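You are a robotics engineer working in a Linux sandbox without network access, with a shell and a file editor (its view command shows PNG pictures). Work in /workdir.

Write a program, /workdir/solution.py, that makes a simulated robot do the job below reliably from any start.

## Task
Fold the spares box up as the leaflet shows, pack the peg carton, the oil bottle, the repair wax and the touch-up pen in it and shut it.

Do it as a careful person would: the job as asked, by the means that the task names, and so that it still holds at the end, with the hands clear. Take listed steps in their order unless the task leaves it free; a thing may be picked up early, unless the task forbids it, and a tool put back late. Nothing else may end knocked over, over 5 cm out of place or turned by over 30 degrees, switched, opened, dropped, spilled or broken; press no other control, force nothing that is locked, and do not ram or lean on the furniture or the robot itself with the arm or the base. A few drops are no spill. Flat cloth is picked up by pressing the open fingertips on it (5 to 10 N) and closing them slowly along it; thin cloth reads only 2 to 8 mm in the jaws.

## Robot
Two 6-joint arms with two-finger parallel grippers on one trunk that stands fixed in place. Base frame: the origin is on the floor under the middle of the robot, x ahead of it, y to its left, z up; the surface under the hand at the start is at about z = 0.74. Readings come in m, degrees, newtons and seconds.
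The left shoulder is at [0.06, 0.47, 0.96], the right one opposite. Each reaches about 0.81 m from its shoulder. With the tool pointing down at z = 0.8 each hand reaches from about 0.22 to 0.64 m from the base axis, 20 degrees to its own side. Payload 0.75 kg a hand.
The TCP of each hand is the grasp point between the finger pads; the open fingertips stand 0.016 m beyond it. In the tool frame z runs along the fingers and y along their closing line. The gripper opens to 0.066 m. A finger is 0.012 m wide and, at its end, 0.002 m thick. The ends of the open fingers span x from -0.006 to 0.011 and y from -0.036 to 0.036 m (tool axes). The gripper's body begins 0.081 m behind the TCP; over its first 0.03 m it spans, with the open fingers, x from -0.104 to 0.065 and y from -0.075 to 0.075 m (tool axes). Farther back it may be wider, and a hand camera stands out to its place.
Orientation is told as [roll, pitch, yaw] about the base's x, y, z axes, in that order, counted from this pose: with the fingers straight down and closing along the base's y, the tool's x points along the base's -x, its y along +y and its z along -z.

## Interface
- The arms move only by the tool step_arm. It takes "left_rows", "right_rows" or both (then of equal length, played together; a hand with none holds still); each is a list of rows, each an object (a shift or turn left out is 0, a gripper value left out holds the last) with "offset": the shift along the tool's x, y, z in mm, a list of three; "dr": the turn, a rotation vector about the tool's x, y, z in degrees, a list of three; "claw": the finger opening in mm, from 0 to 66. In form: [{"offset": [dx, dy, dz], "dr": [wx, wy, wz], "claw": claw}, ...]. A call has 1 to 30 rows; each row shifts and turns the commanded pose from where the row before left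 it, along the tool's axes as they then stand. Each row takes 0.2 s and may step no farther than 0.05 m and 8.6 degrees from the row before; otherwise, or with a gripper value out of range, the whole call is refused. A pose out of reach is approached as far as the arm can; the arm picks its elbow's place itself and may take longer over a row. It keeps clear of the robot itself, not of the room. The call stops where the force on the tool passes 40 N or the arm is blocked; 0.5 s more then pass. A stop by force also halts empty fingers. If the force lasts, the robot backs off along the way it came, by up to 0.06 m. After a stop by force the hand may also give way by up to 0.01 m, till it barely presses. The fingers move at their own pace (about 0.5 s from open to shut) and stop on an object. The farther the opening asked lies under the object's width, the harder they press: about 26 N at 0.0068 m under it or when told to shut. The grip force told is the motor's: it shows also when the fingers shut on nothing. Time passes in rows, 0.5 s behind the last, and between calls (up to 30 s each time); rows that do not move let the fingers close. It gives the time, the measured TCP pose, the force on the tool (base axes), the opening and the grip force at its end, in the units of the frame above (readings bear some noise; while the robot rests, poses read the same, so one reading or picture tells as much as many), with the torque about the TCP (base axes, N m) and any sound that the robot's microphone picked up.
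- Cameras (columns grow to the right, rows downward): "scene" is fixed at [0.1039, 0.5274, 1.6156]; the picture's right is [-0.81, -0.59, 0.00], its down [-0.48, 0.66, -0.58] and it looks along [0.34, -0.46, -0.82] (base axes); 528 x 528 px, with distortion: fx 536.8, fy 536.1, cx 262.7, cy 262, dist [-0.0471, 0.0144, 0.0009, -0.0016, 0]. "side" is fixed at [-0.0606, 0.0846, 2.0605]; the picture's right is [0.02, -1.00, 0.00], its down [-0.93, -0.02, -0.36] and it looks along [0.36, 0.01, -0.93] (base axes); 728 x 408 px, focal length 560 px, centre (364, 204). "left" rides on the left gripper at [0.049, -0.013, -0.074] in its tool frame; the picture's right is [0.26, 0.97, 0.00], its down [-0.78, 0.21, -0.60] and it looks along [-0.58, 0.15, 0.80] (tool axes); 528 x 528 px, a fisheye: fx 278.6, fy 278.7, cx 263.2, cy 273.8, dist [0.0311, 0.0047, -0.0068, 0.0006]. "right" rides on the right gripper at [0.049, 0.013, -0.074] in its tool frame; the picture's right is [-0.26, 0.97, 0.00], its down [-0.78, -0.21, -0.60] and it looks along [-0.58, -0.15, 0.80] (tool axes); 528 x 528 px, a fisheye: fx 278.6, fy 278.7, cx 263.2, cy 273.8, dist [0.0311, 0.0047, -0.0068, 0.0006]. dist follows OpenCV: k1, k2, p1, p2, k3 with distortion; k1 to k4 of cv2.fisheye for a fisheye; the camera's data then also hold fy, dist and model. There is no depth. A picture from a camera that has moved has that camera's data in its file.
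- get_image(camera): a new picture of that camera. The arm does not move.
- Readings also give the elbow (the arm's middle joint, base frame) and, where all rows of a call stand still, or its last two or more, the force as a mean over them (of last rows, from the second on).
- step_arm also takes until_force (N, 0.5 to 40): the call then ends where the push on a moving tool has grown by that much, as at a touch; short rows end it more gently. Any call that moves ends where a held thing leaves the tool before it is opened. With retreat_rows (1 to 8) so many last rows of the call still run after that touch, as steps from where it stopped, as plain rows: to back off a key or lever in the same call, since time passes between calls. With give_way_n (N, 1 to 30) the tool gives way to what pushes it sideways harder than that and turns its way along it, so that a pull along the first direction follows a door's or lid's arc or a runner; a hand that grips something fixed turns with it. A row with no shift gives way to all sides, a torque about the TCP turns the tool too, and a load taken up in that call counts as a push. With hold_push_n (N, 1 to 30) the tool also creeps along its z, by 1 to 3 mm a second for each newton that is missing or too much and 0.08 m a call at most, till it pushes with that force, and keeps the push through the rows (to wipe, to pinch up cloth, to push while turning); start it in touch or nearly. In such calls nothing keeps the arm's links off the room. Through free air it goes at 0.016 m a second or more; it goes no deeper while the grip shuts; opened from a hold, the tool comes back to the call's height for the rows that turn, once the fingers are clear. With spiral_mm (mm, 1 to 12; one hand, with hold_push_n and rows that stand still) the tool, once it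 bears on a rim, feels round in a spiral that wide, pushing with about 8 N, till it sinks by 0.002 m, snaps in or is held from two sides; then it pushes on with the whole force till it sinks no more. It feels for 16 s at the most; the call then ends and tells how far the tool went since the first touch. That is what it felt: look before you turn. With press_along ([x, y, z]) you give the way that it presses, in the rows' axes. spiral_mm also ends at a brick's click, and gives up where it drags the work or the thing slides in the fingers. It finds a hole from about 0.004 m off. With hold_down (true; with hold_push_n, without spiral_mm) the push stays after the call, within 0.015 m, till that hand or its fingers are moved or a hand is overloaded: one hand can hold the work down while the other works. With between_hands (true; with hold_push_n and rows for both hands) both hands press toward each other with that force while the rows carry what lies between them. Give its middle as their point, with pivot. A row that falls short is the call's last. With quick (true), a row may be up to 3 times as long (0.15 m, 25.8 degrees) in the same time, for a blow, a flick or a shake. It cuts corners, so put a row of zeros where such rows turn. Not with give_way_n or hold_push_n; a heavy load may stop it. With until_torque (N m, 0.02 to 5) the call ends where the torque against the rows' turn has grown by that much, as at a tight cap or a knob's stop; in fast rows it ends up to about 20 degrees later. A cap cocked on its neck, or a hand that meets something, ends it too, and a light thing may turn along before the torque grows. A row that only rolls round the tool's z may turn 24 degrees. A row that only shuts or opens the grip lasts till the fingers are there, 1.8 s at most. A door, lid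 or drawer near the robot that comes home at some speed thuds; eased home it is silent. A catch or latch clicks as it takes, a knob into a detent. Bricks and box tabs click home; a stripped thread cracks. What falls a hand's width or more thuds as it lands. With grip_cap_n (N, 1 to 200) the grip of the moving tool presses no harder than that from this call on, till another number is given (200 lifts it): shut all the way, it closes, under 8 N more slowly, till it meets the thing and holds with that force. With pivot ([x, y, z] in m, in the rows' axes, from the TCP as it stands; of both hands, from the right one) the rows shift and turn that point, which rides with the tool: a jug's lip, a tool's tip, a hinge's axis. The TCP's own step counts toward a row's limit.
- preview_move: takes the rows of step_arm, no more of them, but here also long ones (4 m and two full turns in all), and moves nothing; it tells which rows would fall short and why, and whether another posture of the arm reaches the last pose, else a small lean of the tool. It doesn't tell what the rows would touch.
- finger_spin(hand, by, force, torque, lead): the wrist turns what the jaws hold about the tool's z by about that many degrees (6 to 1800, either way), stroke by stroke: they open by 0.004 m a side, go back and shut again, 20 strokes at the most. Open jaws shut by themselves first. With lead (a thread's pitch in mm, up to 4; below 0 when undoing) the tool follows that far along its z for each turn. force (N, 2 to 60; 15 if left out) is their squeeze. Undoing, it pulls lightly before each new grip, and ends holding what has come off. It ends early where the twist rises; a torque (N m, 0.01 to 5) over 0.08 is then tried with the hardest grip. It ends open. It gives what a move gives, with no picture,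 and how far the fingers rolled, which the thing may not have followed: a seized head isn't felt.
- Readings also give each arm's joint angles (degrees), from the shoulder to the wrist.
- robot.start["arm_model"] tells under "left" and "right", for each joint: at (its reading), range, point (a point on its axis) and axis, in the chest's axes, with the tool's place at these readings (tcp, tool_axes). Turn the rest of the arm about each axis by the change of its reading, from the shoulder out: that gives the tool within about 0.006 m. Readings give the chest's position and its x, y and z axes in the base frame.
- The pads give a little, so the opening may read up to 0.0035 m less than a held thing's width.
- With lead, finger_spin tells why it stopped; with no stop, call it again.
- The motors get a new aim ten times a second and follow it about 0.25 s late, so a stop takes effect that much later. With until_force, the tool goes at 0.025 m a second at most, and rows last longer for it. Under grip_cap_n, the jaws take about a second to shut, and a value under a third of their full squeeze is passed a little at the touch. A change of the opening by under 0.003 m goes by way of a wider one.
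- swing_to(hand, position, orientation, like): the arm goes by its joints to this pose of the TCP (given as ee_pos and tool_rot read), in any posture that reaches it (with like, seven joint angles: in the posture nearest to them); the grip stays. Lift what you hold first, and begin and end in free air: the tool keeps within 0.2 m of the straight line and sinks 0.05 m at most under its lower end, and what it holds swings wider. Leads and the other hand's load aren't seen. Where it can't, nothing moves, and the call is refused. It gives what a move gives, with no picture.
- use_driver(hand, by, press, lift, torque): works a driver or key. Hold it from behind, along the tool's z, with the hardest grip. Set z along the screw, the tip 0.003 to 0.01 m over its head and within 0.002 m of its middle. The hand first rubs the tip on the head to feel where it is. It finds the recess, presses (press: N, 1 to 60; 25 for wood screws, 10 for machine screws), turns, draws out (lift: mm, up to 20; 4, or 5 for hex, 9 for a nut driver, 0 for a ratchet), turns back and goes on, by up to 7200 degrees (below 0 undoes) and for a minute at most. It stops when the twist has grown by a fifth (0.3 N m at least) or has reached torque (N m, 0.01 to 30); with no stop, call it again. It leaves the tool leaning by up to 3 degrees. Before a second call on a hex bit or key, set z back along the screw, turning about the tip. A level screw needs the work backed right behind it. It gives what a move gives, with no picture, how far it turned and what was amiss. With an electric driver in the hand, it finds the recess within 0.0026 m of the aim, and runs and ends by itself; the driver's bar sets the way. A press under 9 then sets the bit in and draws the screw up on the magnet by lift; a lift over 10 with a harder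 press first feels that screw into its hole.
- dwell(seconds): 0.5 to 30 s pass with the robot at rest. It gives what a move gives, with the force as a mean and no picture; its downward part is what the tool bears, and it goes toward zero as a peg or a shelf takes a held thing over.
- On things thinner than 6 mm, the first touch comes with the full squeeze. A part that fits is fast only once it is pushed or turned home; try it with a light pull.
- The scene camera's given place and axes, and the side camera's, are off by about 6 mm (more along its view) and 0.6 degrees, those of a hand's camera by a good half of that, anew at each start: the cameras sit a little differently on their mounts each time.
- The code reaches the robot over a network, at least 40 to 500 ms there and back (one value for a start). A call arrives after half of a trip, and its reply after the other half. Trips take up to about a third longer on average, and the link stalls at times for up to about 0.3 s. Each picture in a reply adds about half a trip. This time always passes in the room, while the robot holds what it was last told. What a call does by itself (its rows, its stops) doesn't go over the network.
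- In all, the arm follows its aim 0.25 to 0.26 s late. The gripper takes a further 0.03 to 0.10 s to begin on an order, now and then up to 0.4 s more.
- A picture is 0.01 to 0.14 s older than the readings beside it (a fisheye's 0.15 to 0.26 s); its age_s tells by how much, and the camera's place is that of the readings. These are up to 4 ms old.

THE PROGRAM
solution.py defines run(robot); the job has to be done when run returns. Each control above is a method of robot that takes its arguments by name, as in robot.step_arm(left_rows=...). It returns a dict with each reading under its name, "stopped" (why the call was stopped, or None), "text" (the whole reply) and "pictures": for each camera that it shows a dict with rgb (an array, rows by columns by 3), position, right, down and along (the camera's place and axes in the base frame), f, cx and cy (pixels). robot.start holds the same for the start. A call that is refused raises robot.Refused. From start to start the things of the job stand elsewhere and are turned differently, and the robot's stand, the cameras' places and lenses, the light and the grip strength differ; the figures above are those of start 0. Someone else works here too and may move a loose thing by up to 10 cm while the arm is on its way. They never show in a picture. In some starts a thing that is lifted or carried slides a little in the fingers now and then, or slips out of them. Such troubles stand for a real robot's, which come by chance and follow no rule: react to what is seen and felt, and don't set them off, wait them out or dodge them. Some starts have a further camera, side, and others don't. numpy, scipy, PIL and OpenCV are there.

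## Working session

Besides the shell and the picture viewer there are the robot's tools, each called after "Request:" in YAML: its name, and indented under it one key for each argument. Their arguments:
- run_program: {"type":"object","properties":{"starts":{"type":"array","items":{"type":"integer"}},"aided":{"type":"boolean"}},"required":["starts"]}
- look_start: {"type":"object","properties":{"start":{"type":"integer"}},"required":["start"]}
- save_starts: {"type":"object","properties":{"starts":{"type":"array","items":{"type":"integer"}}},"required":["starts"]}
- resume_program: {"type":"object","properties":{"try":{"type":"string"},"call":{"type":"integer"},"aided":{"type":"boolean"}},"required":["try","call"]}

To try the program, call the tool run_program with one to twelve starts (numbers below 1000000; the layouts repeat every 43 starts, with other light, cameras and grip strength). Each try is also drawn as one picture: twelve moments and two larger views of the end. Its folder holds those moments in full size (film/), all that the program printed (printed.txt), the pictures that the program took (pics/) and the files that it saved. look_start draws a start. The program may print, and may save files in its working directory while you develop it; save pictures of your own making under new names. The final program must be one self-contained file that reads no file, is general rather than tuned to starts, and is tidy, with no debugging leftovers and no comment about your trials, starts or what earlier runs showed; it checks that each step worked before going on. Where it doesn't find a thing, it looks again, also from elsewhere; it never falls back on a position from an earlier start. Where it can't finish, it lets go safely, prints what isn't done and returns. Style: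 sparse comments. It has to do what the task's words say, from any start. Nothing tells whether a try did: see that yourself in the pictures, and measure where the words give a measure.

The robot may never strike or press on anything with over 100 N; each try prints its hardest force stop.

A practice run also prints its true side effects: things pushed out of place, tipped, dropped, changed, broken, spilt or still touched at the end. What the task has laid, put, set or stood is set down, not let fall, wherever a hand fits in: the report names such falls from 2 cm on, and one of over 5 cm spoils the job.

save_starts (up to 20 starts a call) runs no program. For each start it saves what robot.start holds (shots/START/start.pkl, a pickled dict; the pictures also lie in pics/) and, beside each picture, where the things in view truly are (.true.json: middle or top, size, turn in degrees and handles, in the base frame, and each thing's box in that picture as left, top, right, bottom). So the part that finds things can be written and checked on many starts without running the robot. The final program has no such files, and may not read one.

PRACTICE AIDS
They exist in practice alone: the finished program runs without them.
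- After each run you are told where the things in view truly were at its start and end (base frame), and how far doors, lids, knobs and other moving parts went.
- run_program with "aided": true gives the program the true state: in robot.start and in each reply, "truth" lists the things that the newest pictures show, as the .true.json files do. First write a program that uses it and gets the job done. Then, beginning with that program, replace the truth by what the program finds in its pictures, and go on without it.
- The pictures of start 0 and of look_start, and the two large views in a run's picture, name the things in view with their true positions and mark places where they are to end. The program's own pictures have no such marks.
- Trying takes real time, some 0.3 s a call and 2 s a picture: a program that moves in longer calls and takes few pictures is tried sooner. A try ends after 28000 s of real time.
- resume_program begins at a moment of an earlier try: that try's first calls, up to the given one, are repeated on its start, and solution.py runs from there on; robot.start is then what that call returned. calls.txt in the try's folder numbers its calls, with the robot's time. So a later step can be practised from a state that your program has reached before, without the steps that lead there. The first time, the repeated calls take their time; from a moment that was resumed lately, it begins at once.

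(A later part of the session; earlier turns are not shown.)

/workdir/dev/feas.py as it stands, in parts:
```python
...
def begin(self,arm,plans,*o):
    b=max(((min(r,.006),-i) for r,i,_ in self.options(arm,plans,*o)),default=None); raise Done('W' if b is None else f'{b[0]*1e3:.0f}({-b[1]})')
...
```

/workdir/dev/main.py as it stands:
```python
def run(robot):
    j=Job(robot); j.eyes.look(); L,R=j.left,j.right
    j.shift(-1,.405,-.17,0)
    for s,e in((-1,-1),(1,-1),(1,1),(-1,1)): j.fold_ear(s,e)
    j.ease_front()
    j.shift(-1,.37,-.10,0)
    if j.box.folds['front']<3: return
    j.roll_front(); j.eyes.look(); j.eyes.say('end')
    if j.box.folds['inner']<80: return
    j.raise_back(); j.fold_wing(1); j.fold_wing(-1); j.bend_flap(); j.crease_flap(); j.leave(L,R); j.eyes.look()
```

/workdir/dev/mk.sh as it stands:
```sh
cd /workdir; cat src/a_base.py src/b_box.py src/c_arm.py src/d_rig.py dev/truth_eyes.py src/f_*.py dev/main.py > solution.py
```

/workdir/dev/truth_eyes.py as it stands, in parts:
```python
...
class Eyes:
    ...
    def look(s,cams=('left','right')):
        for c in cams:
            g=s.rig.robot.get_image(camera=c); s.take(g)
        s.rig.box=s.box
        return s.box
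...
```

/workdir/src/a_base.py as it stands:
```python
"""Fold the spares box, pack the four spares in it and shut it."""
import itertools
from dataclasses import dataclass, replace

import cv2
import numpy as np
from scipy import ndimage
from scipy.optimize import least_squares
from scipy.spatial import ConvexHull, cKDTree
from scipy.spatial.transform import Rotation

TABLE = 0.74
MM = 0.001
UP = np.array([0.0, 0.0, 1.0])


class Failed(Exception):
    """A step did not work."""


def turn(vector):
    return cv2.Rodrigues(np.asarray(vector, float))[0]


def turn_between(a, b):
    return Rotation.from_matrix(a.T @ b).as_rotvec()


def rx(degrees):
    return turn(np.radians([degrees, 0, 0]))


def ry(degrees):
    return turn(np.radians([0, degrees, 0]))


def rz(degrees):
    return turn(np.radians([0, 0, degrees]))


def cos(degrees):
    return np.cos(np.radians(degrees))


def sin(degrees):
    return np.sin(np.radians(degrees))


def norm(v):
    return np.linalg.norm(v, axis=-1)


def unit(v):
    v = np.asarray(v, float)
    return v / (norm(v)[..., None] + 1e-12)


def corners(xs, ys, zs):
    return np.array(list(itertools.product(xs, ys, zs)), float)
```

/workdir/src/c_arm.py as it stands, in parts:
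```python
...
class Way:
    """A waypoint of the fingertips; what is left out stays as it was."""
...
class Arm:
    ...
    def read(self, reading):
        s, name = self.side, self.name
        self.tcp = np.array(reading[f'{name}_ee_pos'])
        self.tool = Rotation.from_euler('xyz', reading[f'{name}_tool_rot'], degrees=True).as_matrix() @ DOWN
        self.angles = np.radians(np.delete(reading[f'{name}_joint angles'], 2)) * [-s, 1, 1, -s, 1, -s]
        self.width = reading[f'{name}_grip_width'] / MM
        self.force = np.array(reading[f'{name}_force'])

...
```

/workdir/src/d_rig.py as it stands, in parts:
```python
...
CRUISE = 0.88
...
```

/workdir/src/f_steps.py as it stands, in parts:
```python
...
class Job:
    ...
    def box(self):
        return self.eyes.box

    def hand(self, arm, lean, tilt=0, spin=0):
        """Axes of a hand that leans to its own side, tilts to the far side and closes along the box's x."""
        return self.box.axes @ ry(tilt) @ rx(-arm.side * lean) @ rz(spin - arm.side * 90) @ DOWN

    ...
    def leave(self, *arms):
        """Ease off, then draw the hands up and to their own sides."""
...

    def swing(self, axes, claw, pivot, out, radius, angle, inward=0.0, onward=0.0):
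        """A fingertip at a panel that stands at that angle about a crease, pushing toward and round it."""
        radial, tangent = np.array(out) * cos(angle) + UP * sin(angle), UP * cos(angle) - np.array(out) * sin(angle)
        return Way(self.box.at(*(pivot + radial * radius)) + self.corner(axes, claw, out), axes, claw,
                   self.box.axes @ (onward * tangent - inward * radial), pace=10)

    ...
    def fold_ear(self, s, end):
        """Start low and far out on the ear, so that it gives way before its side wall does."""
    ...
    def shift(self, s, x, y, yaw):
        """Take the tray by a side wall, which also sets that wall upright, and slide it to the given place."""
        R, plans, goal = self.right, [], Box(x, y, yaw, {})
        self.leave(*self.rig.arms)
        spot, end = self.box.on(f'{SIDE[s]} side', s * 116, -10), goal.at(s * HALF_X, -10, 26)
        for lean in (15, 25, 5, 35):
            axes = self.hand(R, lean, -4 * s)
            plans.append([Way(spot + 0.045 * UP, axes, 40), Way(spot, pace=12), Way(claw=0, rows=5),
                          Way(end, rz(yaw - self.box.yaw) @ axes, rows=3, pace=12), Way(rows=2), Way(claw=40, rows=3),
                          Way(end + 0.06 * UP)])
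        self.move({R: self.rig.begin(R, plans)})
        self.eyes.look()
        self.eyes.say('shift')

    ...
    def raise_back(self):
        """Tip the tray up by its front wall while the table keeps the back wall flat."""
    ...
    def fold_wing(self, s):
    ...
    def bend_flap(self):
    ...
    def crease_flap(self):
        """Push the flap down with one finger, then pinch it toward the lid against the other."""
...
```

```bash
cd /workdir; cat dev/loc.py dev/feas.py dev/film.py; cat dev/sim.py
```

```text
import os,sys,time,traceback; os.system('sh /workdir/dev/mk.sh')
from sim import *
M=types.ModuleType('M'); sys.modules['M']=M; exec(compile(open('/workdir/solution.py').read(),'/workdir/solution.py','exec'),M.__dict__)
def go(s,f=None):
    t=time.time()
    try: (f or M.run)(s)
    except Exception: print(''.join(traceback.format_exc().splitlines(True)[-9:]))
    print('real',round(time.time()-t),'sim',round(s.d.time),'calls',s.calls); pickle.dump((s.n,s.frames),open('/tmp/frames.pkl','wb'))
F1={f'{a} {b}':(72,138) for a in('far','near') for b in('side','front ear','back ear')}
F2={**{k:(89 if 'back' not in k else 76,148) for k in F1},'front':(90,95),'rim':(90,90),'inner':(90,90)}
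if __name__=='__main__': go(Sim(int(sys.argv[1]),err=list(M.OFF.values())[3],**eval('dict(%s)'%''.join(sys.argv[2:]))))
"""best room of each step over box places: python3 feas.py 'names' 'xs' 'ys' 'yaws'"""
from loc import *
from multiprocessing import Pool
class Done(Exception): pass
def work(self,arm,plans,holds):
    rig,holder=self.rig,self.rig.other(arm); best=(-1,)*2; n=0
    for own,i,steps in M.itertools.islice(rig.options(arm,plans()),6):
        sw=rig.swept(arm,steps); n+=1
        for room,k,_ in rig.options(holder,holds,sw,self.clear_of(holds)):
            best=max(best,(min(own,room),-i,-k))
            if room>min(own,.005): break
        if best[0]>.005: break
    raise Done('W' if not n else 'H' if best[0]<-.5 else f'{best[0]*1e3:.0f}({-best[1]},{-best[2]})')
def begin(self,arm,plans,*o):
    b=max(((min(r,.006),-i) for r,i,_ in self.options(arm,plans,*o)),default=None); raise Done('W' if b is None else f'{b[0]*1e3:.0f}({-b[1]})')
M.Job.work=work; M.Rig.begin=begin; M.Job.leave=lambda *a:0
S2={'near side':80,'far side':80}; E={f'{a} {b} ear':78 for a in('near','far') for b in('back','front')}; FR={**S2,**E,'front':90,'rim':90,'inner':90}; BK={**FR,'back':52,'lid':4}; WG={**BK,'far wing':85,'near wing':85}
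STEPS=dict(t1=({},'tilt_blank(1)'),t2=({'near side':28},'tilt_blank(-1)'),fs=({'near side':28,'far side':14},'fold_side(1)'),ns=({'near side':28,'far side':85},'fold_side(-1)'),nbe=(S2,'fold_ear(-1,-1)'),fbe=(S2,'fold_ear(1,-1)'),
 nfe=({**S2,'far back ear':78,'near back ear':78},'fold_ear(-1,1)'),ffe=({**S2,**E,'far front ear':0,'near front ear':0},'fold_ear(1,1)'),ease=({**S2,**E},'ease_front()'),roll=({**S2,**E,'front':15},'roll_front()'),back=(FR,'raise_back()'),fw=(BK,'fold_wing(1)'),nw=(BK,'fold_wing(-1)'),bf=(WG,'bend_flap()'),cf=({**WG,'flap':55},'crease_flap()'),shut=({**WG,'flap':90},'shut()'))
def one(a):
    k,x,y,yaw=a; s=SIM; s.edge=.185 if x<.415 else .285; j=M.Job(s); j.eyes.box=j.rig.box=M.Box(x,y,yaw,dict(STEPS[k][0]))
    try: eval('j.'+STEPS[k][1])
    except Done as e: return str(e)
SIM=Sim(16); names=sys.argv[1].split(); P=list(M.itertools.product(*map(eval,sys.argv[2:5])))
with Pool(2) as p:
    for q in P: print(q,*[f'{k}:{v}' for k,v in zip(names,p.map(one,[(k,*q) for k in names]))])
from sim import *
n,f=pickle.load(open('/tmp/frames.pkl','rb')); s=Sim(n); s.frames=f; s.film(eval(sys.argv[1]),**eval('dict(%s)'%(sys.argv[2] if len(sys.argv)>2 else '')))
"""local replica (my own model from measurements)"""
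import sys,numpy as np,mujoco,cv2,pickle,copy,json,glob
sys.path.insert(0,'/workdir/dev')
import u
from scipy.spatial.transform import Rotation as Rot
import types
G=types.ModuleType('G'); sys.modules['G']=G
exec(''.join(open(f'/workdir/src/{f}.py').read() for f in('a_base','b_box','c_arm')),G.__dict__)
PAN=G.PANELS; G.REACH=.6055
TN={'front':'front wall','rim':'wall top','inner':'inner wall','back':'back wall','lid':'lid','flap':'lid flap'}
for a,b in(('far','left'),('near','right')):
    TN.update({f'{a} side':f'{b} side',f'{a} front ear':f'{b} front ear',f'{a} back ear':f'{b} back ear',f'{a} wing':f'{b} lid wing'})
LEN={'front':185,'rim':178,'inner':178,'back':185,'lid':175,'flap':164,'side':147,'ear':80,'wing':130}
PAR=dict(mu_f=.75,mu_t=.5,mu_c=.4,fr=1.,ks={},lim={})
S=lambda v:' '.join('%.5f'%x for x in np.ravel(v))
ITEMS={'peg carton':('box',(.033,.022,.013),.04),'oil bottle':('box',(.041,.017,.013),.06),'repair wax':('cylinder',(.026,.0115),.04),'touch-up pen':('box',(.046,.009,.008),.015)}
def build(n,box,P):
    t=u.truth(n); L=[x for f in glob.glob(f'/workdir/shots/{n}/pics/*.true.json') for x in json.load(open(f))['things'] if x['name']=='screw-in leg']
    o=np.min([x['centre'] for x in L],0); e=o[0]-.075; ry=o[1]-.76
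    A=[];W=[];ACT=[];EQ=[]
    W.append(f'<geom name="table" type="box" pos="{e+.4} {ry+.8} .72" size=".4 .8 .02" friction="{P["mu_t"]}" rgba=".3 .45 .3 1" contype="1" conaffinity="14"/>')
    W.append(f'<geom name="platform" type="box" pos=".03 0 .815" size=".14 .6 .015" rgba=".15 .15 .15 1" contype="1" conaffinity="14"/>')
    W.append(f'<geom name="leaflet" type="box" pos="{e+.38+.15*np.sin(.47)} {ry+.24} {.74+.15*np.cos(.47)}" euler="0 .47 0" size=".002 .21 .15" rgba=".9 .9 .9 1" contype="1" conaffinity="14"/>')
    for i,(a,b) in enumerate([(0,0),(.09,0),(0,.087),(.09,.087)]): W.append(f'<geom name="leg{i}" type="cylinder" pos="{o[0]+a} {o[1]+b} .787" size=".032 .047" rgba=".2 .2 .25 1" contype="1" conaffinity="14"/>')
    for k,(ty,sz,m) in ITEMS.items(): W.append(f'<body name="{k}" pos="{t[k]["centre"][0]} {t[k]["centre"][1]} {.74+sz[-1]}" euler="0 0 {np.radians(t[k]["yaw"])}"><freejoint/><geom name="{k}" type="{ty}" size="{S(sz)}" mass="{m}" friction=".4" rgba=".3 .4 .8 1" contype="2" conaffinity="15"/></body>')
    def panel(k):
        par,pt,out,poly=PAN[k]; v=[[x/1e3,y/1e3,z] for x,y in poly for z in(-.0015,.0015)]; p=np.array(poly)/1e3
        shape=f'type="mesh" mesh="{k}"'
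        if len(p)==4 and (len(set(p[:,0]))==2 or k=='inner'): shape=f'type="box" pos="{S(p.mean(0))} 0" size="{S(np.ptp(p,axis=0)/2)} .0015"'
        else: A.append(f'<mesh name="{k}" vertex="{S(v)}"/>')
        g=f'<geom name="{k}" {shape} density="170" friction="{P["mu_c"]}" rgba=".75 .55 .35 1" contype="2" conaffinity="15"/>'
        if par is None: h=f'<body name="{k}" pos="{box[0]} {box[1]} .7415" euler="0 0 {np.radians(box[2])}"><joint type="free" armature="2e-5"/>'
        else: h=f'<body name="{k}"><joint name="{k}" pos="{pt[0]/1e3} {pt[1]/1e3} 0" axis="{out[1]} {-out[0]} 0" range="-1 {np.radians(P["lim"].get(k,165))}" armature="5e-5" damping=".01" frictionloss="{.03*LEN[k.split()[-1]]/147}" solimpfriction=".999 .999 .001" stiffness=".5" solreflimit=".004 1"/>'
        return h+g+''.join(panel(c) for c in PAN if PAN[c][0]==k and 'tab' not in c)+'</body>'
    W.append(panel('base'))
    for h,s,ct in(('left',1,4),('right',-1,8)):
        parts=[p+G.TIP+[0,0,G.HAND] for p in G.hand_parts(s,0)]; nm=['f1','f2','rail','motor','neck','d405','cam','wrist']
        for k,p in zip(nm,parts): A.append(f'<mesh name="{h}_{k}" vertex="{S(p)}"/>')
        ge=lambda k:f'<geom name="{h}_{k}" type="mesh" mesh="{h}_{k}" mass=".08" friction="{P["mu_f"]}" rgba="{.35 if s>0 else .25} .25 {.25 if s>0 else .4} 1" contype="{ct}" conaffinity="{15-ct}"/>'
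        x=''
        for i,(pos,ax) in enumerate(zip([f'.06 {.47*s} .96','0 0 0','.0595 0 .3','0 0 .3','0 0 0','0 0 0'],'zyyzyz')):
            kp=G.STIFFNESS[i]
            x+=f'<body name="{h}{i}" pos="{pos}" gravcomp="1"><joint name="{h}{i}" axis="{"0 0 1" if ax=="z" else "0 1 0"}" damping="{kp*.12}" armature="{kp*.0015}" frictionloss="{G.FRICTION[i]*kp*P["fr"]}" solimpfriction=".98 .98 .001"/>'
            if i==2: x+=f'<geom name="{h}_fore" type="cylinder" fromto="0 0 0 0 0 .27" size=".025" mass=".5" rgba=".3 .3 .3 1" contype="{ct}" conaffinity="{15-ct}"/>'
            elif i<5: x+='<inertial pos="0 0 0" mass=".1" diaginertia=".001 .001 .001"/>'
            ACT.append(f'<position joint="{h}{i}" kp="{kp}"/>')
        x+=''.join(ge(k) for k in nm[2:])
        for k,sg in(('f1',1),('f2',-1)): x+=f'<body name="{h}{k}" gravcomp="1"><joint name="{h}{k}" type="slide" axis="0 {sg} 0" range="0 .033" damping="100" armature=".25" solreflimit=".004 1"/>{ge(k)}</body>'
        W.append(x+'</body>'*6); EQ.append(f'<joint joint1="{h}f1" joint2="{h}f2" solref=".004 1"/>'); ACT.append(f'<position joint="{h}f1" kp="15000" forcerange="-52 52"/>')
    return f'<mujoco><compiler angle="radian"/><option timestep=".002" cone="elliptic" impratio="10" integrator="implicitfast" noslip_iterations="0"><flag multiccd="enable"/></option><default><geom solref=".004 1" solimp=".97 .995 .001"/></default><asset>{"".join(A)}</asset><worldbody>{"".join(W)}</worldbody><equality>{"".join(EQ)}</equality><actuator>{"".join(ACT)}</actuator></mujoco>',e
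class Sim:
    class Refused(Exception): pass
    local=True
    def __init__(s,n,box=None,folds={},**par):
        s.P={**PAR,**par}; st=u.load(n); b=u.truth(n)['spares box']; box=box or [*b['centre'][:2],b['yaw']%360-180]
        xml,s.edge=build(n,box,s.P); s.m=m=mujoco.MjModel.from_xml_string(xml); s.d=d=mujoco.MjData(m); s.n=n
        s.A={h:G.Arm(h,st) for h in('left','right')}; s.err={};s.q={};s.c={};s.claw={}
        for h,a in s.A.items():
            s.err[h]=np.radians(s.P.get('err',{}).get(h,[0]*6))*[-a.side,1,1,-a.side,1,-a.side]; s.q[h]=a.angles.copy(); t,R,_=a.forward(a.angles); s.c[h]=(t-R@G.TIP,R); s.claw[h]=66
            for i in range(6): d.joint(f'{h}{i}').qpos[0]=a.angles[i]+s.err[h][i]
            d.joint(h+'f1').qpos[0]=d.joint(h+'f2').qpos[0]=.033
        s.H=list(TN); s.jq=np.array([m.joint(k).qposadr[0] for k in s.H]); s.ji=np.array([m.joint(k).id for k in s.H]); s.len=np.array([LEN[k.split()[-1]]*s.P['ks'].get(k.split()[-1],1) for k in s.H])/147
        s.mx=np.array([folds.get(k,(0,0))[1] for k in s.H],float); d.qpos[s.jq]=np.radians([folds.get(k,(0,0))[0] for k in s.H]); s.latched=False; s.sound=None
        s.frames=[]; s.bad={}; s.calls=0; s.ctrl(s.q); s.run(.2); s.start=s.reply(); s.start['pictures']={}
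    def ctrl(s,q):
        s.d.ctrl[:]=np.concatenate([np.r_[q[h]+G.SAG+s.err[h],s.claw[h]/2000 if s.claw[h]>0 else -.004] for h in s.A])
    def ang(s): return dict(zip(s.H,np.degrees(s.d.qpos[s.jq])))
    def run(s,T,q0=None):
        m,d=s.m,s.d; n=int(round(T/.02))
        for i in range(n):
            if q0: s.ctrl({h:q0[h]+(s.q[h]-q0[h])*(i+1)/n for h in s.A})
            a=np.degrees(d.qpos[s.jq]); s.mx=np.maximum(s.mx,a); mx=np.maximum(s.mx,10); rest=.57*(mx-10)
            k=np.interp(mx,[10,37,114,135],[.10,.17,.27,.29])*s.len/np.radians(mx-rest)
            if not s.latched and a[1]+a[2]>172 and a[0]>84: s.latched=True; s.sound='a click'
            if s.latched: rest[:3]=90; k[:3]=5
            m.qpos_spring[s.jq]=np.radians(rest); m.jnt_stiffness[s.ji]=k
            mujoco.mj_step(m,d,10)
        f=np.zeros(6)
        for i,c in enumerate(d.contact):
            a,b=sorted([m.geom(c.geom1).name,m.geom(c.geom2).name],key=lambda x:'_' not in x)
            if ('_' in a and not(a[-2:] in('f1','f2') and (b in PAN or b=='table'))) or ((a in PAN)!=(b in PAN) and '_' not in a and 'table' not in(a,b) and not s.latched):
                mujoco.mj_contactForce(m,d,i,f); s.bad[a,b]=max(s.bad.get((a,b),0),f[0])
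        s.frames.append((d.time,s.calls,d.qpos.copy()))
    def contacts(s):
        m,d=s.m,s.d; f=np.zeros(6); o={}
        for i,c in enumerate(d.contact):
            a,b=m.geom(c.geom1).name,m.geom(c.geom2).name
            if 'table' in(a,b) and '_' not in a+b: continue
            mujoco.mj_contactForce(m,d,i,f); o[a+'/'+b]=o.get(a+'/'+b,0)+f[0]
        return ' '.join(f'{k}:{v:.0f}' for k,v in o.items() if v>.3).replace('left_','L').replace('right_','R')
    def reply(s):
        d=s.d; r={'stopped':None,'time':round(d.time,1),'text':''}
        for j,(h,a) in enumerate(s.A.items()):
            q=np.array([d.joint(f'{h}{i}').qpos[0] for i in range(6)])-s.err[h]; t,R,Lv=a.forward(q); sg=a.side
            r[h+'_ee_pos']=(t-R@G.TIP).round(4).tolist(); r[h+'_tool_rot']=Rot.from_matrix(R@G.DOWN).as_euler('xyz',degrees=True).round(1).tolist()
            r[h+'_joint angles']=np.insert(np.degrees(q)*[-sg,1,1,-sg,1,-sg],2,0).round(1).tolist(); r[h+'_grip_width']=d.joint(h+'f1').qpos[0]+d.joint(h+'f2').qpos[0]
            r[h+'_force']=(-np.linalg.lstsq(Lv,d.actuator_force[j*7:j*7+6],rcond=None)[0]).round(1).tolist(); r[h+'_finger_force']=abs(d.actuator_force[j*7+6])/2; r[h+'_wrist_torque']=[0,0,0]
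        def T(k,n,dy=0):
            b=d.body(k); R=b.xmat.reshape(3,3); return {'name':n,'centre':b.xpos.tolist(),'yaw':np.degrees(np.arctan2(R[1,0]-R[0,1],R[0,0]+R[1,1]))+dy,'tilt':np.degrees(np.arccos(min(1,R[2,2])))}
        r['truth']=[T('base','spares box',180)]+[T(k,k) for k in ITEMS]+[{'name':'spares box '+TN[k],'now':float(v)} for k,v in s.ang().items()]
        if s.sound: r['sound']=s.sound; r['text']='sound: a click'; s.sound=None
        return r
    def step_arm(s,left_rows=None,right_rows=None,grip_cap_n=None,**kw):
        s.calls+=1; rows={h:v for h,v in(('left',left_rows),('right',right_rows)) if v}; n=len(next(iter(rows.values()))); assert n<=30 and all(len(v)==n for v in rows.values()); warn=set()
        for i in range(n):
            q0=dict(s.q)
            for h,v in rows.items():
                w=v[i]; p,R=s.c[h]; p=p+R@np.array(w.get('offset',[0,0,0]))/1000; R=R@G.turn(np.radians(w.get('dr',[0,0,0]))); s.c[h]=p,R
                if grip_cap_n: s.m.actuator_forcerange[6+7*(h=='right')]=np.array([-2,2])*min(26,grip_cap_n)
                lo,hi=G.LOW,G.HIGH; G.LOW,G.HIGH=np.radians([-175,-104,2,-175,-105,-175]),np.radians([175,70,178,175,126,175])
                q=s.A[h].inverse(p+R@G.TIP,R,s.q[h]); G.LOW,G.HIGH=lo,hi
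                if q is None or abs(q-s.q[h]).max()>.8: warn.add(h+' unreachable')
                if q is not None: s.q[h]=q
                s.claw[h]=w.get('claw',s.claw[h]); V=(np.vstack(G.hand_parts(s.A[h].side,s.claw[h]))+G.TIP)@R.T+p
                if ((V[:,0]<.18)&(V[:,2]<.84)).any(): warn.add(h+' platform')
            s.run(.2,q0)
        s.run(.7)
        if s.bad or warn: print(f'   SIM call {s.calls}',*warn,*[f'{a}/{b}:{v:.0f}' for (a,b),v in s.bad.items()]); s.bad={}
        return s.reply()
    def dwell(s,seconds): s.run(seconds); return s.reply()
    def preview_move(s,**k): return {'text':''}
    def get_image(s,camera): s.run(.3); return {'truth':s.reply()['truth'],'pictures':{camera:None}}
    def draw(s,qpos,views=((-25,35),(90,0),(0,0)),size=260,span=.42,at=(0,0,.06)):
        m=s.m; d=mujoco.MjData(m); d.qpos[:]=qpos; mujoco.mj_kinematics(m,d); c=d.body('base').xpos; Rb=d.body('base').xmat.reshape(3,3); Rb=G.rz(np.degrees(np.arctan2(Rb[1,0]-Rb[0,1],Rb[0,0]+Rb[1,1]))); c=np.r_[c[:2],.74]+Rb@at; out=[]
        for az,el in views:
            C=Rb@G.rz(az)@G.ry(el); g=(np.arange(size)-size/2)*span/size; U,V=np.meshgrid(g,g); Z=np.full(U.shape,9.); im=np.full((size,size,3),235,np.uint8)
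            for i in range(m.ngeom):
                ge=m.geom(i); z=ge.size; ty=ge.type[0]
                if el<20 and(ge.name in('platform','leaflet') or ge.name[:3]=='leg'): continue
                if ty==7: k=ge.dataid[0]; v=m.mesh_vert[m.mesh_vertadr[k]:m.mesh_vertadr[k]+m.mesh_vertnum[k]]
                elif ty==6: v=G.corners(*[(-a,a) for a in z])
                else: v=np.array([[z[0]*G.cos(a),z[0]*G.sin(a),b] for a in range(0,360,30) for b in(-z[1],z[1])])
                v=(v@d.geom_xmat[i].reshape(3,3).T+d.geom_xpos[i]-c)@C*[1,-1,-1]
                lo=np.clip((v[:,1:].min(0)/span+.5)*size,0,size).astype(int); hi=np.clip((v[:,1:].max(0)/span+.5)*size+2,0,size).astype(int)
                if (hi<=lo).any(): continue
                E=np.unique(G.ConvexHull(v).equations.round(6),axis=0); E[abs(E[:,0])<1e-6,0]=1e-6; sl=np.s_[lo[1]:hi[1],lo[0]:hi[0]]
                t=-(U[sl][...,None]*E[:,1]+V[sl][...,None]*E[:,2]+E[:,3])/E[:,0]; fr=E[:,0]<0; k=t[...,fr].argmax(-1); a=t[...,fr].max(-1); b=t[...,~fr].min(-1)
                ok=(a<b)&(a<Z[sl]); sh=.55+.5*np.clip(E[fr,:3]@G.unit([-.6,-.35,-.7]),0,1)
                Z[sl][ok]=a[ok]; im[sl][ok]=np.clip(sh[k[ok]][:,None]*ge.rgba[:3]*(400 if '_' in ge.name else 255),0,255)
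            im[cv2.dilate(Z,np.ones((2,2)))-Z>.012]//=2; out.append(im)
        return np.vstack(out)
    def film(s,times,path='/workdir/v/a.png',cols=6,**k):
        T=np.array([f[0] for f in s.frames]); ims=[]
        for t in times:
            f=s.frames[abs(T-t).argmin()]; im=s.draw(f[2],**k); cv2.putText(im,'%.1f c%d'%f[:2],(3,14),0,.45,(200,0,0),1); ims.append(im)
        while len(ims)%cols and len(ims)>cols: ims.append(ims[0]*0)
        cv2.imwrite(path,np.vstack([np.hstack(ims[i:i+cols]) for i in range(0,len(ims),cols)])[...,::-1])
```

```bash
cd /workdir; sed -i 's/j.shift(-1,.405,-.17,0)/j.shift(-1,.385,-.14,0)/' dev/main.py; time python3 dev/loc.py 16 "box=(.397,-.104,-6),folds={'far side':(84,152),'near side':(84,152)}"
```

```text
14 shift|L-28,475,318 F0,0,0|R-92,-13,85 F1,1,-2|B386,-139,-1,0 fs83 ns88  
38 over|L-1,25,6 F-1,1,19|R-44,-57,24 F0,-6,2|B386,-138,-1,0 ns78 nbe128  
41 ear|L-1,25,6 F-1,1,19|R-44,-101,79 F1,1,-3|B386,-138,-1,0 ns80 nbe74  
54 over|L-1,25,6 F-1,2,19|R50,-68,28 F-1,-5,1|B386,-138,-1,0 fs70 fbe113 nbe72  
56 ear|L-1,25,6 F-1,1,19|R44,-101,80 F1,0,-2|B386,-138,-1,0 fs80 fbe65  
77 over|L50,58,27 F-3,4,1|R0,-26,6 F0,-1,19|B386,-138,-1,0 fs73 ffe124 fbe62 nbe70  
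79 ear|L44,100,79 F1,-1,-1|R0,-26,6 F0,-1,19|B386,-138,-1,0 fs79 ffe72  
92 over|L-48,53,23 F1,6,1|R0,-25,6 F0,-1,19|B386,-138,-1,0 ffe70 ns75 nfe131  
94 ear|L-43,101,78 F1,-1,-1|R0,-25,6 F0,-1,19|B386,-138,-1,0 ns79 nfe76  
118 eased|L-1,110,109 F-1,1,0|R52,-110,110 F3,2,-2|B389,-138,0,0 front12 fs87 fbe60 nfe73 nbe68  
130 shift|L11,76,129 F0,0,0|R-97,-9,85 F0,1,-2|B375,-104,-2,0 fs84 ns88  
150 roll 45.5|L-3,106,80 F-1,5,1|R0,-24,4 F-1,-2,18|B377,-106,-3,0 front73 rim22 inner14 fs72 ffe83 ns75 nfe84  
153 roll 45.6|L-3,76,72 F-1,6,6|R0,-24,4 F-1,-2,18|B377,-106,-3,0 front85 rim32 inner30 fs75 ffe91 nfe89  
155 roll 46.1|L-4,68,48 F0,1,10|R0,-24,4 F-1,-2,17|B377,-106,-3,0 rim54 inner52 fs83 ffe89 ns83  
157 roll 44.5|L-5,68,37 F1,-2,10|R0,-24,4 F-1,-1,17|B377,-106,-3,0 rim62 inner63 fs86 ns86  
158 roll 30.2|L-6,64,30 F-2,2,12|R1,-25,4 F0,-1,17|B376,-104,-3,0 front87 rim70 inner69  
160 roll 23.2|L-5,67,25 F-1,2,11|R1,-25,4 F0,-1,17|B377,-104,-3,0 rim76 inner78 fs88 ns88  
162 roll 16.7|L-5,70,22 F-1,3,9|R1,-25,4 F0,-1,17|B377,-104,-3,0 rim78 inner88  
164 roll 8.9|L-4,74,20 F-1,3,6|R1,-25,4 F0,-1,17|B377,-104,-3,0 front90 rim90 inner90 a click 
165 squeeze 8.5|L-4,74,20 F-1,2,2|R1,-25,4 F0,-1,17|B377,-104,-3,0   
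170 end|L-5,111,110 F0,0,0|R5,-109,110 F2,2,-2|B377,-104,-3,0   
why 0 [ 0.38  -0.031  0.811] oth1@4% obs123@51% plat124@34% tab63@34% bend34@82%
why 1 [ 0.38  -0.031  0.811] unreach8
why 2 [ 0.38  -0.031  0.811] oth1@97% obs145@34% plat106@50% tab62@50% bend20@18%
why 3 [ 0.38  -0.031  0.811] unreach8
why 4 [ 0.38  -0.031  0.811] unreach9 unreach7
why 5 [ 0.38  -0.031  0.811] unreach9 unreach7
  File "/workdir/solution.py", line 408, in begin
    _, index, steps = self.choose(arm, plans, self.swept(self.other(arm)), *others)
                      ~~~~~~~~~~~^^^^^^^^^^^^^^^^^^^^^^^^^^^^^^^^^^^^^^^^^^^^^^^^^^
  File "/workdir/solution.py", line 491, in _why
    try: return _choose(self,arm,plans,*a,**k)
                ~~~~~~~^^^^^^^^^^^^^^^^^^^^^^^
  File "/workdir/solution.py", line 380, in choose
    raise Failed(f'the {arm.name} hand has no free way')
M.Failed: the right hand has no free way

real 17 sim 173 calls 47
real	0m17.861s
user	0m17.975s
sys	0m0.074s
```

```bash
cd /workdir; python3 - <<'E'
import re
p='src/f_steps.py'; s=open(p).read()
s=s.replace('''    def swing(self,''','''    def park(self, arm):
        spot = np.array([0.36, self.box.y + 0.25 * arm.side, CRUISE + 0.03])
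        self.rig.begin(arm, [[Way(spot, self.hand(arm, 10, 0, spin))] for spin in (90 * arm.side, 0)])

    def swing(self,''')
s=s.replace('''        self.leave(*self.rig.arms)
        pivot, grip =''','''        self.leave(*self.rig.arms)
        self.park(self.left)
        pivot, grip =''')
open(p,'w').write(s)
E
time python3 dev/loc.py 16 "box=(.397,-.104,-6),folds={'far side':(84,152),'near side':(84,152)}" | tail -n +20
```

```text
165 squeeze 8.5|L-4,74,20 F-1,2,2|R1,-25,4 F0,-1,17|B377,-104,-3,0   
170 end|L-5,111,110 F0,0,0|R5,-109,110 F2,2,-2|B377,-104,-3,0   
198 tipped|L-23,330,170 F0,0,0|R3,-26,156 F1,1,14|B373,-185,-2,85 back83 lid31 fbe89 nbe89  
208 back|L-28,248,170 F0,0,0|R0,73,71 F0,0,0|B377,-103,-3,0 back40 fbe85 nbe85  
248 over 3.4|L4,74,5 F-1,0,15|R68,-148,138 F1,-1,0|B377,-105,-2,0 back36 flap-5 fw141  
253 wing|L4,74,5 F0,0,15|R88,-135,181 F0,0,0|B376,-105,-2,0 flap-2 fw81  
   SIM call 64 right_rail/flap:5
285 over 3.5|L4,74,5 F0,1,15|R-70,-154,135 F-2,-1,2|B379,-102,-3,0 lid29 flap-10 fw76 nw140  
   SIM call 65 right_rail/flap:3
290 wing|L4,74,5 F0,0,15|R-89,-137,179 F0,0,-1|B379,-102,-3,0 lid31 flap-2 nw81  
309 over 1.9|L4,74,5 F0,0,14|R0,-198,137 F-1,0,8|B378,-104,-3,0 back19 lid38 flap94 fbe80 nbe80 nw77  
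312 flap|L4,74,5 F0,0,15|R1,-145,206 F-1,-1,0|B378,-104,-3,0 back28 lid34 flap53 fbe83 nbe83  
320 pinch 40.1|L4,74,5 F0,0,15|R-2,-174,158 F-1,-3,8|B378,-104,-3,0 back23 lid46 flap74  
323 pinch 28.2|L4,74,5 F0,0,15|R-2,-162,143 F-3,-5,13|B378,-104,-3,0 back6 lid66 flap88 fbe65 nbe74  
326 pinch 14.0|L4,74,5 F0,1,15|R1,-163,138 F-6,-5,17|B378,-104,-3,0 back0 lid72 flap91  
339 flap|L4,74,5 F-1,1,16|R-2,-190,182 F0,0,-1|B378,-103,-2,0 back8 lid39 flap54 nbe72 nw75  
real 23 sim 344 calls 75
real	0m23.703s
user	0m23.833s
sys	0m0.060s
```

Request:
resume_program:
  try: "027_start16"
  call: 66
  aided: true

```text
start 16: the program crashed; ended at 291 s after 44 calls; force stops 0; side effects: spares is still touched; spares right front ear is still touched; picture: runs/030_start16/film.png
truly, at the start (base frame, m): spares box middle [0.39, -0.015, 0.741], turned 166.0 degrees; peg carton middle [0.272, 0.236, 0.753], turned 25.0 degrees; spares box inside top [0.39, -0.017, 0.743], turned 166.0 degrees; oil bottle middle [0.418, 0.223, 0.753], turned -143.0 degrees; repair wax middle [0.542, 0.26, 0.751], turned 44.0 degrees; touch-up pen middle [0.552, 0.176, 0.748], turned 179.0 degrees; screw-in leg middle [0.35, 0.325, 0.789], turned -90.0 degrees; screw-in leg middle [0.35, 0.412, 0.789], turned -90.0 degrees; screw-in leg middle [0.26, 0.325, 0.789], turned -90.0 degrees; screw-in leg middle [0.26, 0.412, 0.789], turned -90.0 degrees; orange locking pin middle [0.44, 0.365, 0.759], turned -90.0 degrees; orange locking pin middle [0.44, 0.415, 0.759], turned -90.0 degrees; orange locking pin middle [0.49, 0.365, 0.759], turned -90.0 degrees; orange locking pin middle [0.49, 0.415, 0.759], turned -90.0 degrees; spares box right back ear middle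 [0.254, -0.084, 0.741], turned to 0.0 degrees (shut 90.0, open 0.0); spares box right side middle [0.278, 0.013, 0.741], turned to 0.0 degrees (shut 90.0, open 0.0)
truly, at the end (base frame, m): spares box middle [0.383, -0.137, 0.741], turned -178.0 degrees; peg carton middle [0.272, 0.236, 0.753], turned 25.0 degrees; spares box inside top [0.383, -0.139, 0.743], turned -178.0 degrees; oil bottle middle [0.418, 0.223, 0.753], turned -143.0 degrees; repair wax middle [0.542, 0.26, 0.751], turned 44.0 degrees; touch-up pen middle [0.552, 0.176, 0.748], turned 179.0 degrees; spares box right front ear middle [0.277, -0.038, 0.764], turned to -11.0 degrees (shut 90.0, open 0.0); spares box back wall middle [0.386, -0.238, 0.742], turned to 0.2 degrees (shut 90.0, open 0.0); spares box right back ear middle [0.314, -0.216, 0.771], turned to 81.3 degrees (shut 90.0, open 0.0); spares box left back ear middle [0.461, -0.216, 0.773], turned to 73.5 degrees (shut 90.0, open 0.0); spares box right side middle [0.286, -0.14, 0.765], turned to 76.2 degrees (shut 90.0, open 0.0); spares box left side middle [0.483, -0.134, 0.764], turned to 68.3 degrees (shut 90.0, open 0.0); spares box front wall middle [0.38, -0.036, 0.742], turned to 0.0 degrees (shut 90.0, open 0.0); spares box wall top middle [0.379, -0.009, 0.742], turned to -0.1 degrees (shut 90.0, open 0.0); spares box inner wall middle [0.378, 0.018, 0.742], turned to 0.1 degrees (shut 90.0, open 0.0); spares box left front ear middle [0.455, -0.053, 0.774], turned to 72.5 degrees (shut 90.0, open 0.0)
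truly, parts that move: spares box right back ear turns from 90 (shut) to 0 (open) degrees: 0 at the start, -10.7 to 141.7 on the way, 81.3 at the end; spares box right side turns from 90 (shut) to 0 (open) degrees: 0 at the start, 0 to 86.4 on the way, 76.2 at the end; spares box front wall turns from 90 (shut) to 0 (open) degrees: 0.1 at the start, -0 to 0.1 on the way, 0 at the end; spares box wall top turns from 90 (shut) to 0 (open) degrees: -0.1 at the start, -0.1 to -0.1 on the way, -0.1 at the end; spares box left side turns from 90 (shut) to 0 (open) degrees: 84.4 at the start, 60.1 to 84.4 on the way, 68.3 at the end; spares box right front ear turns from 90 (shut) to 0 (open) degrees: -10.7 at the start, -11 to -10.7 on the way, -11 at the end; spares box left front ear turns from 90 (shut) to 0 (open) degrees: -2.7 at the start, -2.7 to 125.8 on the way, 72.5 at the end; spares box inner wall turns from 90 (shut) to 0 (open) degrees: 0.1 at the start, 0.1 to 0.1 on the way, 0.1 at the end
205 shift|L0,152,105 F0,0,0|R-88,-12,87 F1,1,0|B384,-137,0,0 ns86 fs84 nfe-11 ffe-3 nbe-11 fbe-3  
228 over|L-4,28,6 F2,-5,22|R-50,-46,25 F2,0,-1|B386,-140,0,0 ns77 nbe141  
231 ear|L-4,27,6 F0,-1,22|R-42,-100,84 F0,0,-1|B386,-139,0,0 nbe81  
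245 over|L-4,27,6 F0,-2,21|R42,-53,27 F2,0,-1|B386,-139,0,0 fs79 fbe127  
248 ear|L-4,27,6 F1,-2,23|R44,-100,80 F1,0,0|B386,-139,0,0 fbe74  
271 over|L46,52,19 F-1,0,0|R0,-26,6 F2,2,16|B383,-137,2,0 fs60 ffe126  
274 ear|L48,100,69 F1,-1,0|R0,-26,6 F1,2,16|B383,-137,2,0 fs68 ffe72  
Traceback (most recent call last):
  File "solution.py", line 841, in run
    for s,e in((-1,-1),(1,-1),(1,1),(-1,1)): j.fold_ear(s,e)
                                             ~~~~~~~~~~^^^^^
  File "solution.py", line 638, in fold_ear
    self.move({arm: ways[:-4]})
    ~~~~~~~~~^^^^^^^^^^^^^^^^^^
  File "solution.py", line 420, in move
    self.take(self.robot.step_arm(**rows, **options))
    ~~~~~~~~~^^^^^^^^^^^^^^^^^^^^^^^^^^^^^^^^^^^^^^^^
  File "solution.py", line 434, in take
    raise Failed(reading['stopped'] or short[0])
<run_path>.Failed: left hand out of reach, approached as far as the arm can: row 5 (row 5: the arm would meet the robot's body; short by 0.005 m and 0.0 degrees)
```

```bash
cd /workdir; tail -n 16 runs/030_start16/calls.txt | cut -c1-150; python3 - <<'E'
p='dev/main.py'; s=open(p).read()
s=s.replace('''    j.shift(-1,.385,-.14,0)
    for s,e in((-1,-1),(1,-1),(1,1),(-1,1)): j.fold_ear(s,e)
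''','''    j.shift(1,.40,-.12,0)
    j.fold_ear(-1,1)
''')
s=s.replace("j.raise_back(); j.fold_wing(1); j.fold_wing(-1); j.bend_flap(); j.crease_flap(); j.leave(L,R); j.eyes.look()","j.raise_back(); j.leave(L,R); j.eyes.look(('scene','side','left','right'))")
open(p,'w').write(s)
E
sh dev/mk.sh
```

```text
95 257.3 s step_arm
96 257.6 s get_image
97 258.0 s get_image
98 260.9 s step_arm
99 266.5 s step_arm
100 271.3 s dwell
101 274.1 s step_arm
102 274.4 s get_image
103 274.8 s get_image
104 279.5 s step_arm
105 282.2 s step_arm
106 284.6 s step_arm
107 284.8 s get_image
108 285.3 s get_image
109 289.1 s step_arm
110 290.9 s step_arm
```

Request:
resume_program:
  try: "030_start16"
  call: 104
  aided: true

```text
start 16: the program crashed; ended at 293 s after 7 calls; force stops 0; side effects: none; picture: runs/031_start16/film.png
truly, at the start (base frame, m): spares box middle [0.39, -0.015, 0.741], turned 166.0 degrees; peg carton middle [0.272, 0.236, 0.753], turned 25.0 degrees; spares box inside top [0.39, -0.017, 0.743], turned 166.0 degrees; oil bottle middle [0.418, 0.223, 0.753], turned -143.0 degrees; repair wax middle [0.542, 0.26, 0.751], turned 44.0 degrees; touch-up pen middle [0.552, 0.176, 0.748], turned 179.0 degrees; screw-in leg middle [0.35, 0.325, 0.789], turned -90.0 degrees; screw-in leg middle [0.35, 0.412, 0.789], turned -90.0 degrees; screw-in leg middle [0.26, 0.325, 0.789], turned -90.0 degrees; screw-in leg middle [0.26, 0.412, 0.789], turned -90.0 degrees; orange locking pin middle [0.44, 0.365, 0.759], turned -90.0 degrees; orange locking pin middle [0.44, 0.415, 0.759], turned -90.0 degrees; orange locking pin middle [0.49, 0.365, 0.759], turned -90.0 degrees; orange locking pin middle [0.49, 0.415, 0.759], turned -90.0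 degrees; spares box right back ear middle [0.254, -0.084, 0.741], turned to 0.0 degrees (shut 90.0, open 0.0); spares box right side middle [0.278, 0.013, 0.741], turned to 0.0 degrees (shut 90.0, open 0.0)
truly, at the end (base frame, m): spares box middle [0.4, -0.121, 0.742], turned -179.0 degrees; peg carton middle [0.272, 0.236, 0.753], turned 25.0 degrees; spares box inside top [0.4, -0.123, 0.743], turned -179.0 degrees; oil bottle middle [0.418, 0.223, 0.753], turned -143.0 degrees; repair wax middle [0.542, 0.26, 0.751], turned 44.0 degrees; touch-up pen middle [0.552, 0.176, 0.748], turned 179.0 degrees; spares box left side middle [0.493, -0.12, 0.766], turned to 84.9 degrees (shut 90.0, open 0.0); spares box left back ear middle [0.469, -0.201, 0.768], turned to 73.5 degrees (shut 90.0, open 0.0); spares box left front ear middle [0.465, -0.038, 0.768], turned to 72.5 degrees (shut 90.0, open 0.0); spares box front wall middle [0.398, -0.02, 0.742], turned to -0.0 degrees (shut 90.0, open 0.0); spares box wall top middle [0.398, 0.007, 0.742], turned to 0.1 degrees (shut 90.0, open 0.0); spares box inner wall middle [0.398, 0.034, 0.742], turned to 0.1 degrees (shut 90.0, open 0.0); spares box back wall middle [0.401, -0.222, 0.742], turned to -0.1 degrees (shut 90.0, open 0.0); spares box right front ear middle [0.296, -0.021, 0.764], turned to -10.6 degrees (shut 90.0, open 0.0); spares box leaflet middle [0.66, -0.207, 0.873], turned -90.0 degrees; spares box right back ear middle [0.329, -0.199, 0.771], turned to 81.2 degrees (shut 90.0, open 0.0)
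truly, parts that move: spares box right back ear turns from 90 (shut) to 0 (open) degrees: 0 at the start, -10.7 to 141.7 on the way, 81.2 at the end; spares box right side turns from 90 (shut) to 0 (open) degrees: 0 at the start, 0 to 86.4 on the way, 76.2 at the end; spares box front wall turns from 90 (shut) to 0 (open) degrees: 0.1 at the start, -0 to 0.1 on the way, -0 at the end; spares box wall top turns from 90 (shut) to 0 (open) degrees: -0.1 at the start, -0.1 to 0.1 on the way, 0.1 at the end; spares box left side turns from 90 (shut) to 0 (open) degrees: 84.4 at the start, 60.1 to 84.9 on the way, 84.9 at the end; spares box right front ear turns from 90 (shut) to 0 (open) degrees: -10.7 at the start, -10.7 to -10.6 on the way, -10.6 at the end; spares box left front ear turns from 90 (shut) to 0 (open) degrees: -2.7 at the start, -2.7 to 125.8 on the way, 72.5 at the end; spares box inner wall turns from 90 (shut) to 0 (open) degrees: 0.1 at the start, 0.1 to 0.1 on the way, 0.1 at the end
292 shift|L29,96,125 F0,-1,0|R91,-10,85 F1,0,-1|B400,-121,1,0 ffe72 nbe81 fbe74 fs85 nfe-11  
Traceback (most recent call last):
  File "solution.py", line 841, in run
    j.fold_ear(-1,1)
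    ~~~~~~~~~~^^^^^^
  File "solution.py", line 637, in fold_ear
    ways = self.work(arm, plans, self.holds(self.rig.other(arm), spots, 18, spins=(0, 90, -90)))
  File "solution.py", line 558, in work
    for own, _, steps in itertools.islice(rig.options(arm, plans()), 6):
                         ~~~~~~~~~~~~~~~~^^^^^^^^^^^^^^^^^^^^^^^^^^^^^^
  File "solution.py", line 361, in options
    for index, ways in enumerate(plans):
                       ~~~~~~~~~^^^^^^^
  File "solution.py", line 631, in plans
    outside = at(first)
  File "solution.py", line 627, in at
    box = self.box.folded({name: angle, side: np.interp(angle, (0, 30), (self.box.folds[side], 90))})
                                                                         ~~~~~~~~~~~~~~^^^^^^
KeyError: 'near side'
```

```bash
cd /workdir; sed -i "s/j=Job(robot); j.eyes.look();/j=Job(robot); j.eyes.look(('scene','side','left','right'));/" dev/main.py; sh dev/mk.sh; grep -n "j=Job" solution.py
```

```text
839:    j=Job(robot); j.eyes.look(('scene','side','left','right')); L,R=j.left,j.right
```

Request:
resume_program:
  try: "030_start16"
  call: 104
  aided: true

```text
start 16: the program crashed; ended at 293 s after 9 calls; force stops 0; side effects: none; picture: runs/032_start16/film.png
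truly, at the start (base frame, m): spares box middle [0.39, -0.015, 0.741], turned 166.0 degrees; peg carton middle [0.272, 0.236, 0.753], turned 25.0 degrees; spares box inside top [0.39, -0.017, 0.743], turned 166.0 degrees; oil bottle middle [0.418, 0.223, 0.753], turned -143.0 degrees; repair wax middle [0.542, 0.26, 0.751], turned 44.0 degrees; touch-up pen middle [0.552, 0.176, 0.748], turned 179.0 degrees; screw-in leg middle [0.35, 0.325, 0.789], turned -90.0 degrees; screw-in leg middle [0.35, 0.412, 0.789], turned -90.0 degrees; screw-in leg middle [0.26, 0.325, 0.789], turned -90.0 degrees; screw-in leg middle [0.26, 0.412, 0.789], turned -90.0 degrees; orange locking pin middle [0.44, 0.365, 0.759], turned -90.0 degrees; orange locking pin middle [0.44, 0.415, 0.759], turned -90.0 degrees; orange locking pin middle [0.49, 0.365, 0.759], turned -90.0 degrees; orange locking pin middle [0.49, 0.415, 0.759], turned -90.0 degrees; spares box right back ear middle [0.254, -0.084, 0.741], turned to 0.0 degrees (shut 90.0, open 0.0); spares box right side middle [0.278, 0.013, 0.741], turned to 0.0 degrees (shut 90.0, open 0.0)
truly, at the end (base frame, m): spares box middle [0.4, -0.122, 0.742], turned -179.0 degrees; peg carton middle [0.272, 0.236, 0.753], turned 25.0 degrees; spares box inside top [0.4, -0.124, 0.743], turned -179.0 degrees; oil bottle middle [0.418, 0.223, 0.753], turned -143.0 degrees; repair wax middle [0.542, 0.26, 0.751], turned 44.0 degrees; touch-up pen middle [0.552, 0.176, 0.748], turned 179.0 degrees; spares box left side middle [0.493, -0.121, 0.766], turned to 84.9 degrees (shut 90.0, open 0.0); spares box left back ear middle [0.469, -0.202, 0.768], turned to 73.5 degrees (shut 90.0, open 0.0); spares box left front ear middle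 [0.465, -0.039, 0.768], turned to 72.4 degrees (shut 90.0, open 0.0); spares box front wall middle [0.398, -0.021, 0.742], turned to 0.0 degrees (shut 90.0, open 0.0); spares box wall top middle [0.398, 0.006, 0.742], turned to 0.1 degrees (shut 90.0, open 0.0); spares box inner wall middle [0.398, 0.033, 0.742], turned to 0.1 degrees (shut 90.0, open 0.0); spares box back wall middle [0.401, -0.223, 0.742], turned to -0.1 degrees (shut 90.0, open 0.0); spares box right front ear middle [0.296, -0.021, 0.764], turned to -10.6 degrees (shut 90.0, open 0.0); spares box leaflet middle [0.66, -0.207, 0.873], turned -90.0 degrees; spares box right back ear middle [0.329, -0.2, 0.771], turned to 81.2 degrees (shut 90.0, open 0.0)
truly, parts that move: spares box right back ear turns from 90 (shut) to 0 (open) degrees: 0 at the start, 0 to 81.3 on the way, 81.2 at the end; spares box right side turns from 90 (shut) to 0 (open) degrees: 0 at the start, 0 to 0 on the way, 0 at the end; spares box left front ear turns from 90 (shut) to 0 (open) degrees: 72.5 at the start, 72.4 to 72.5 on the way, 72.4 at the end; spares box wall top turns from 90 (shut) to 0 (open) degrees: -0.1 at the start, -0.1 to 0.1 on the way, 0.1 at the end; spares box front wall turns from 90 (shut) to 0 (open) degrees: 0 at the start, 0 to 0 on the way, 0 at the end; spares box back wall turns from 90 (shut) to 0 (open) degrees: 0.2 at the start, -0.1 to 0.2 on the way, -0.1 at the end; spares box left back ear turns from 90 (shut) to 0 (open) degrees: 73.5 at the start, 73.5 to 73.5 on the way, 73.5 at the end; spares box inner wall turns from 90 (shut) to 0 (open) degrees: 0.1 at the start, 0.1 to 0.1 on the way, 0.1 at the end
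292 shift|L28,96,125 F0,-1,0|R91,-10,85 F0,-1,-1|B400,-122,1,0 ffe72 nbe81 fbe74 fs85 nfe-11  
Traceback (most recent call last):
  File "solution.py", line 841, in run
    j.fold_ear(-1,1)
    ~~~~~~~~~~^^^^^^
  File "solution.py", line 637, in fold_ear
    ways = self.work(arm, plans, self.holds(self.rig.other(arm), spots, 18, spins=(0, 90, -90)))
  File "solution.py", line 558, in work
    for own, _, steps in itertools.islice(rig.options(arm, plans()), 6):
                         ~~~~~~~~~~~~~~~~^^^^^^^^^^^^^^^^^^^^^^^^^^^^^^
  File "solution.py", line 361, in options
    for index, ways in enumerate(plans):
                       ~~~~~~~~~^^^^^^^
  File "solution.py", line 631, in plans
    outside = at(first)
  File "solution.py", line 627, in at
    box = self.box.folded({name: angle, side: np.interp(angle, (0, 30), (self.box.folds[side], 90))})
                                                                         ~~~~~~~~~~~~~~^^^^^^
KeyError: 'near side'
```

```bash
cd /workdir; sed -i "s/L,R=j.left,j.right$/L,R=j.left,j.right; j.box.folds.setdefault('near side',76.2)/" dev/main.py; sh dev/mk.sh; tail -12 solution.py
```

```text
def run(robot):
    j=Job(robot); j.eyes.look(('scene','side','left','right')); L,R=j.left,j.right; j.box.folds.setdefault('near side',76.2)
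    j.shift(1,.40,-.12,0)
    j.fold_ear(-1,1)
    j.ease_front()
    j.shift(-1,.37,-.10,0)
    if j.box.folds['front']<3: return
    j.roll_front(); j.eyes.look(); j.eyes.say('end')
    if j.box.folds['inner']<80: return
    j.raise_back(); j.leave(L,R); j.eyes.look(('scene','side','left','right'))
```

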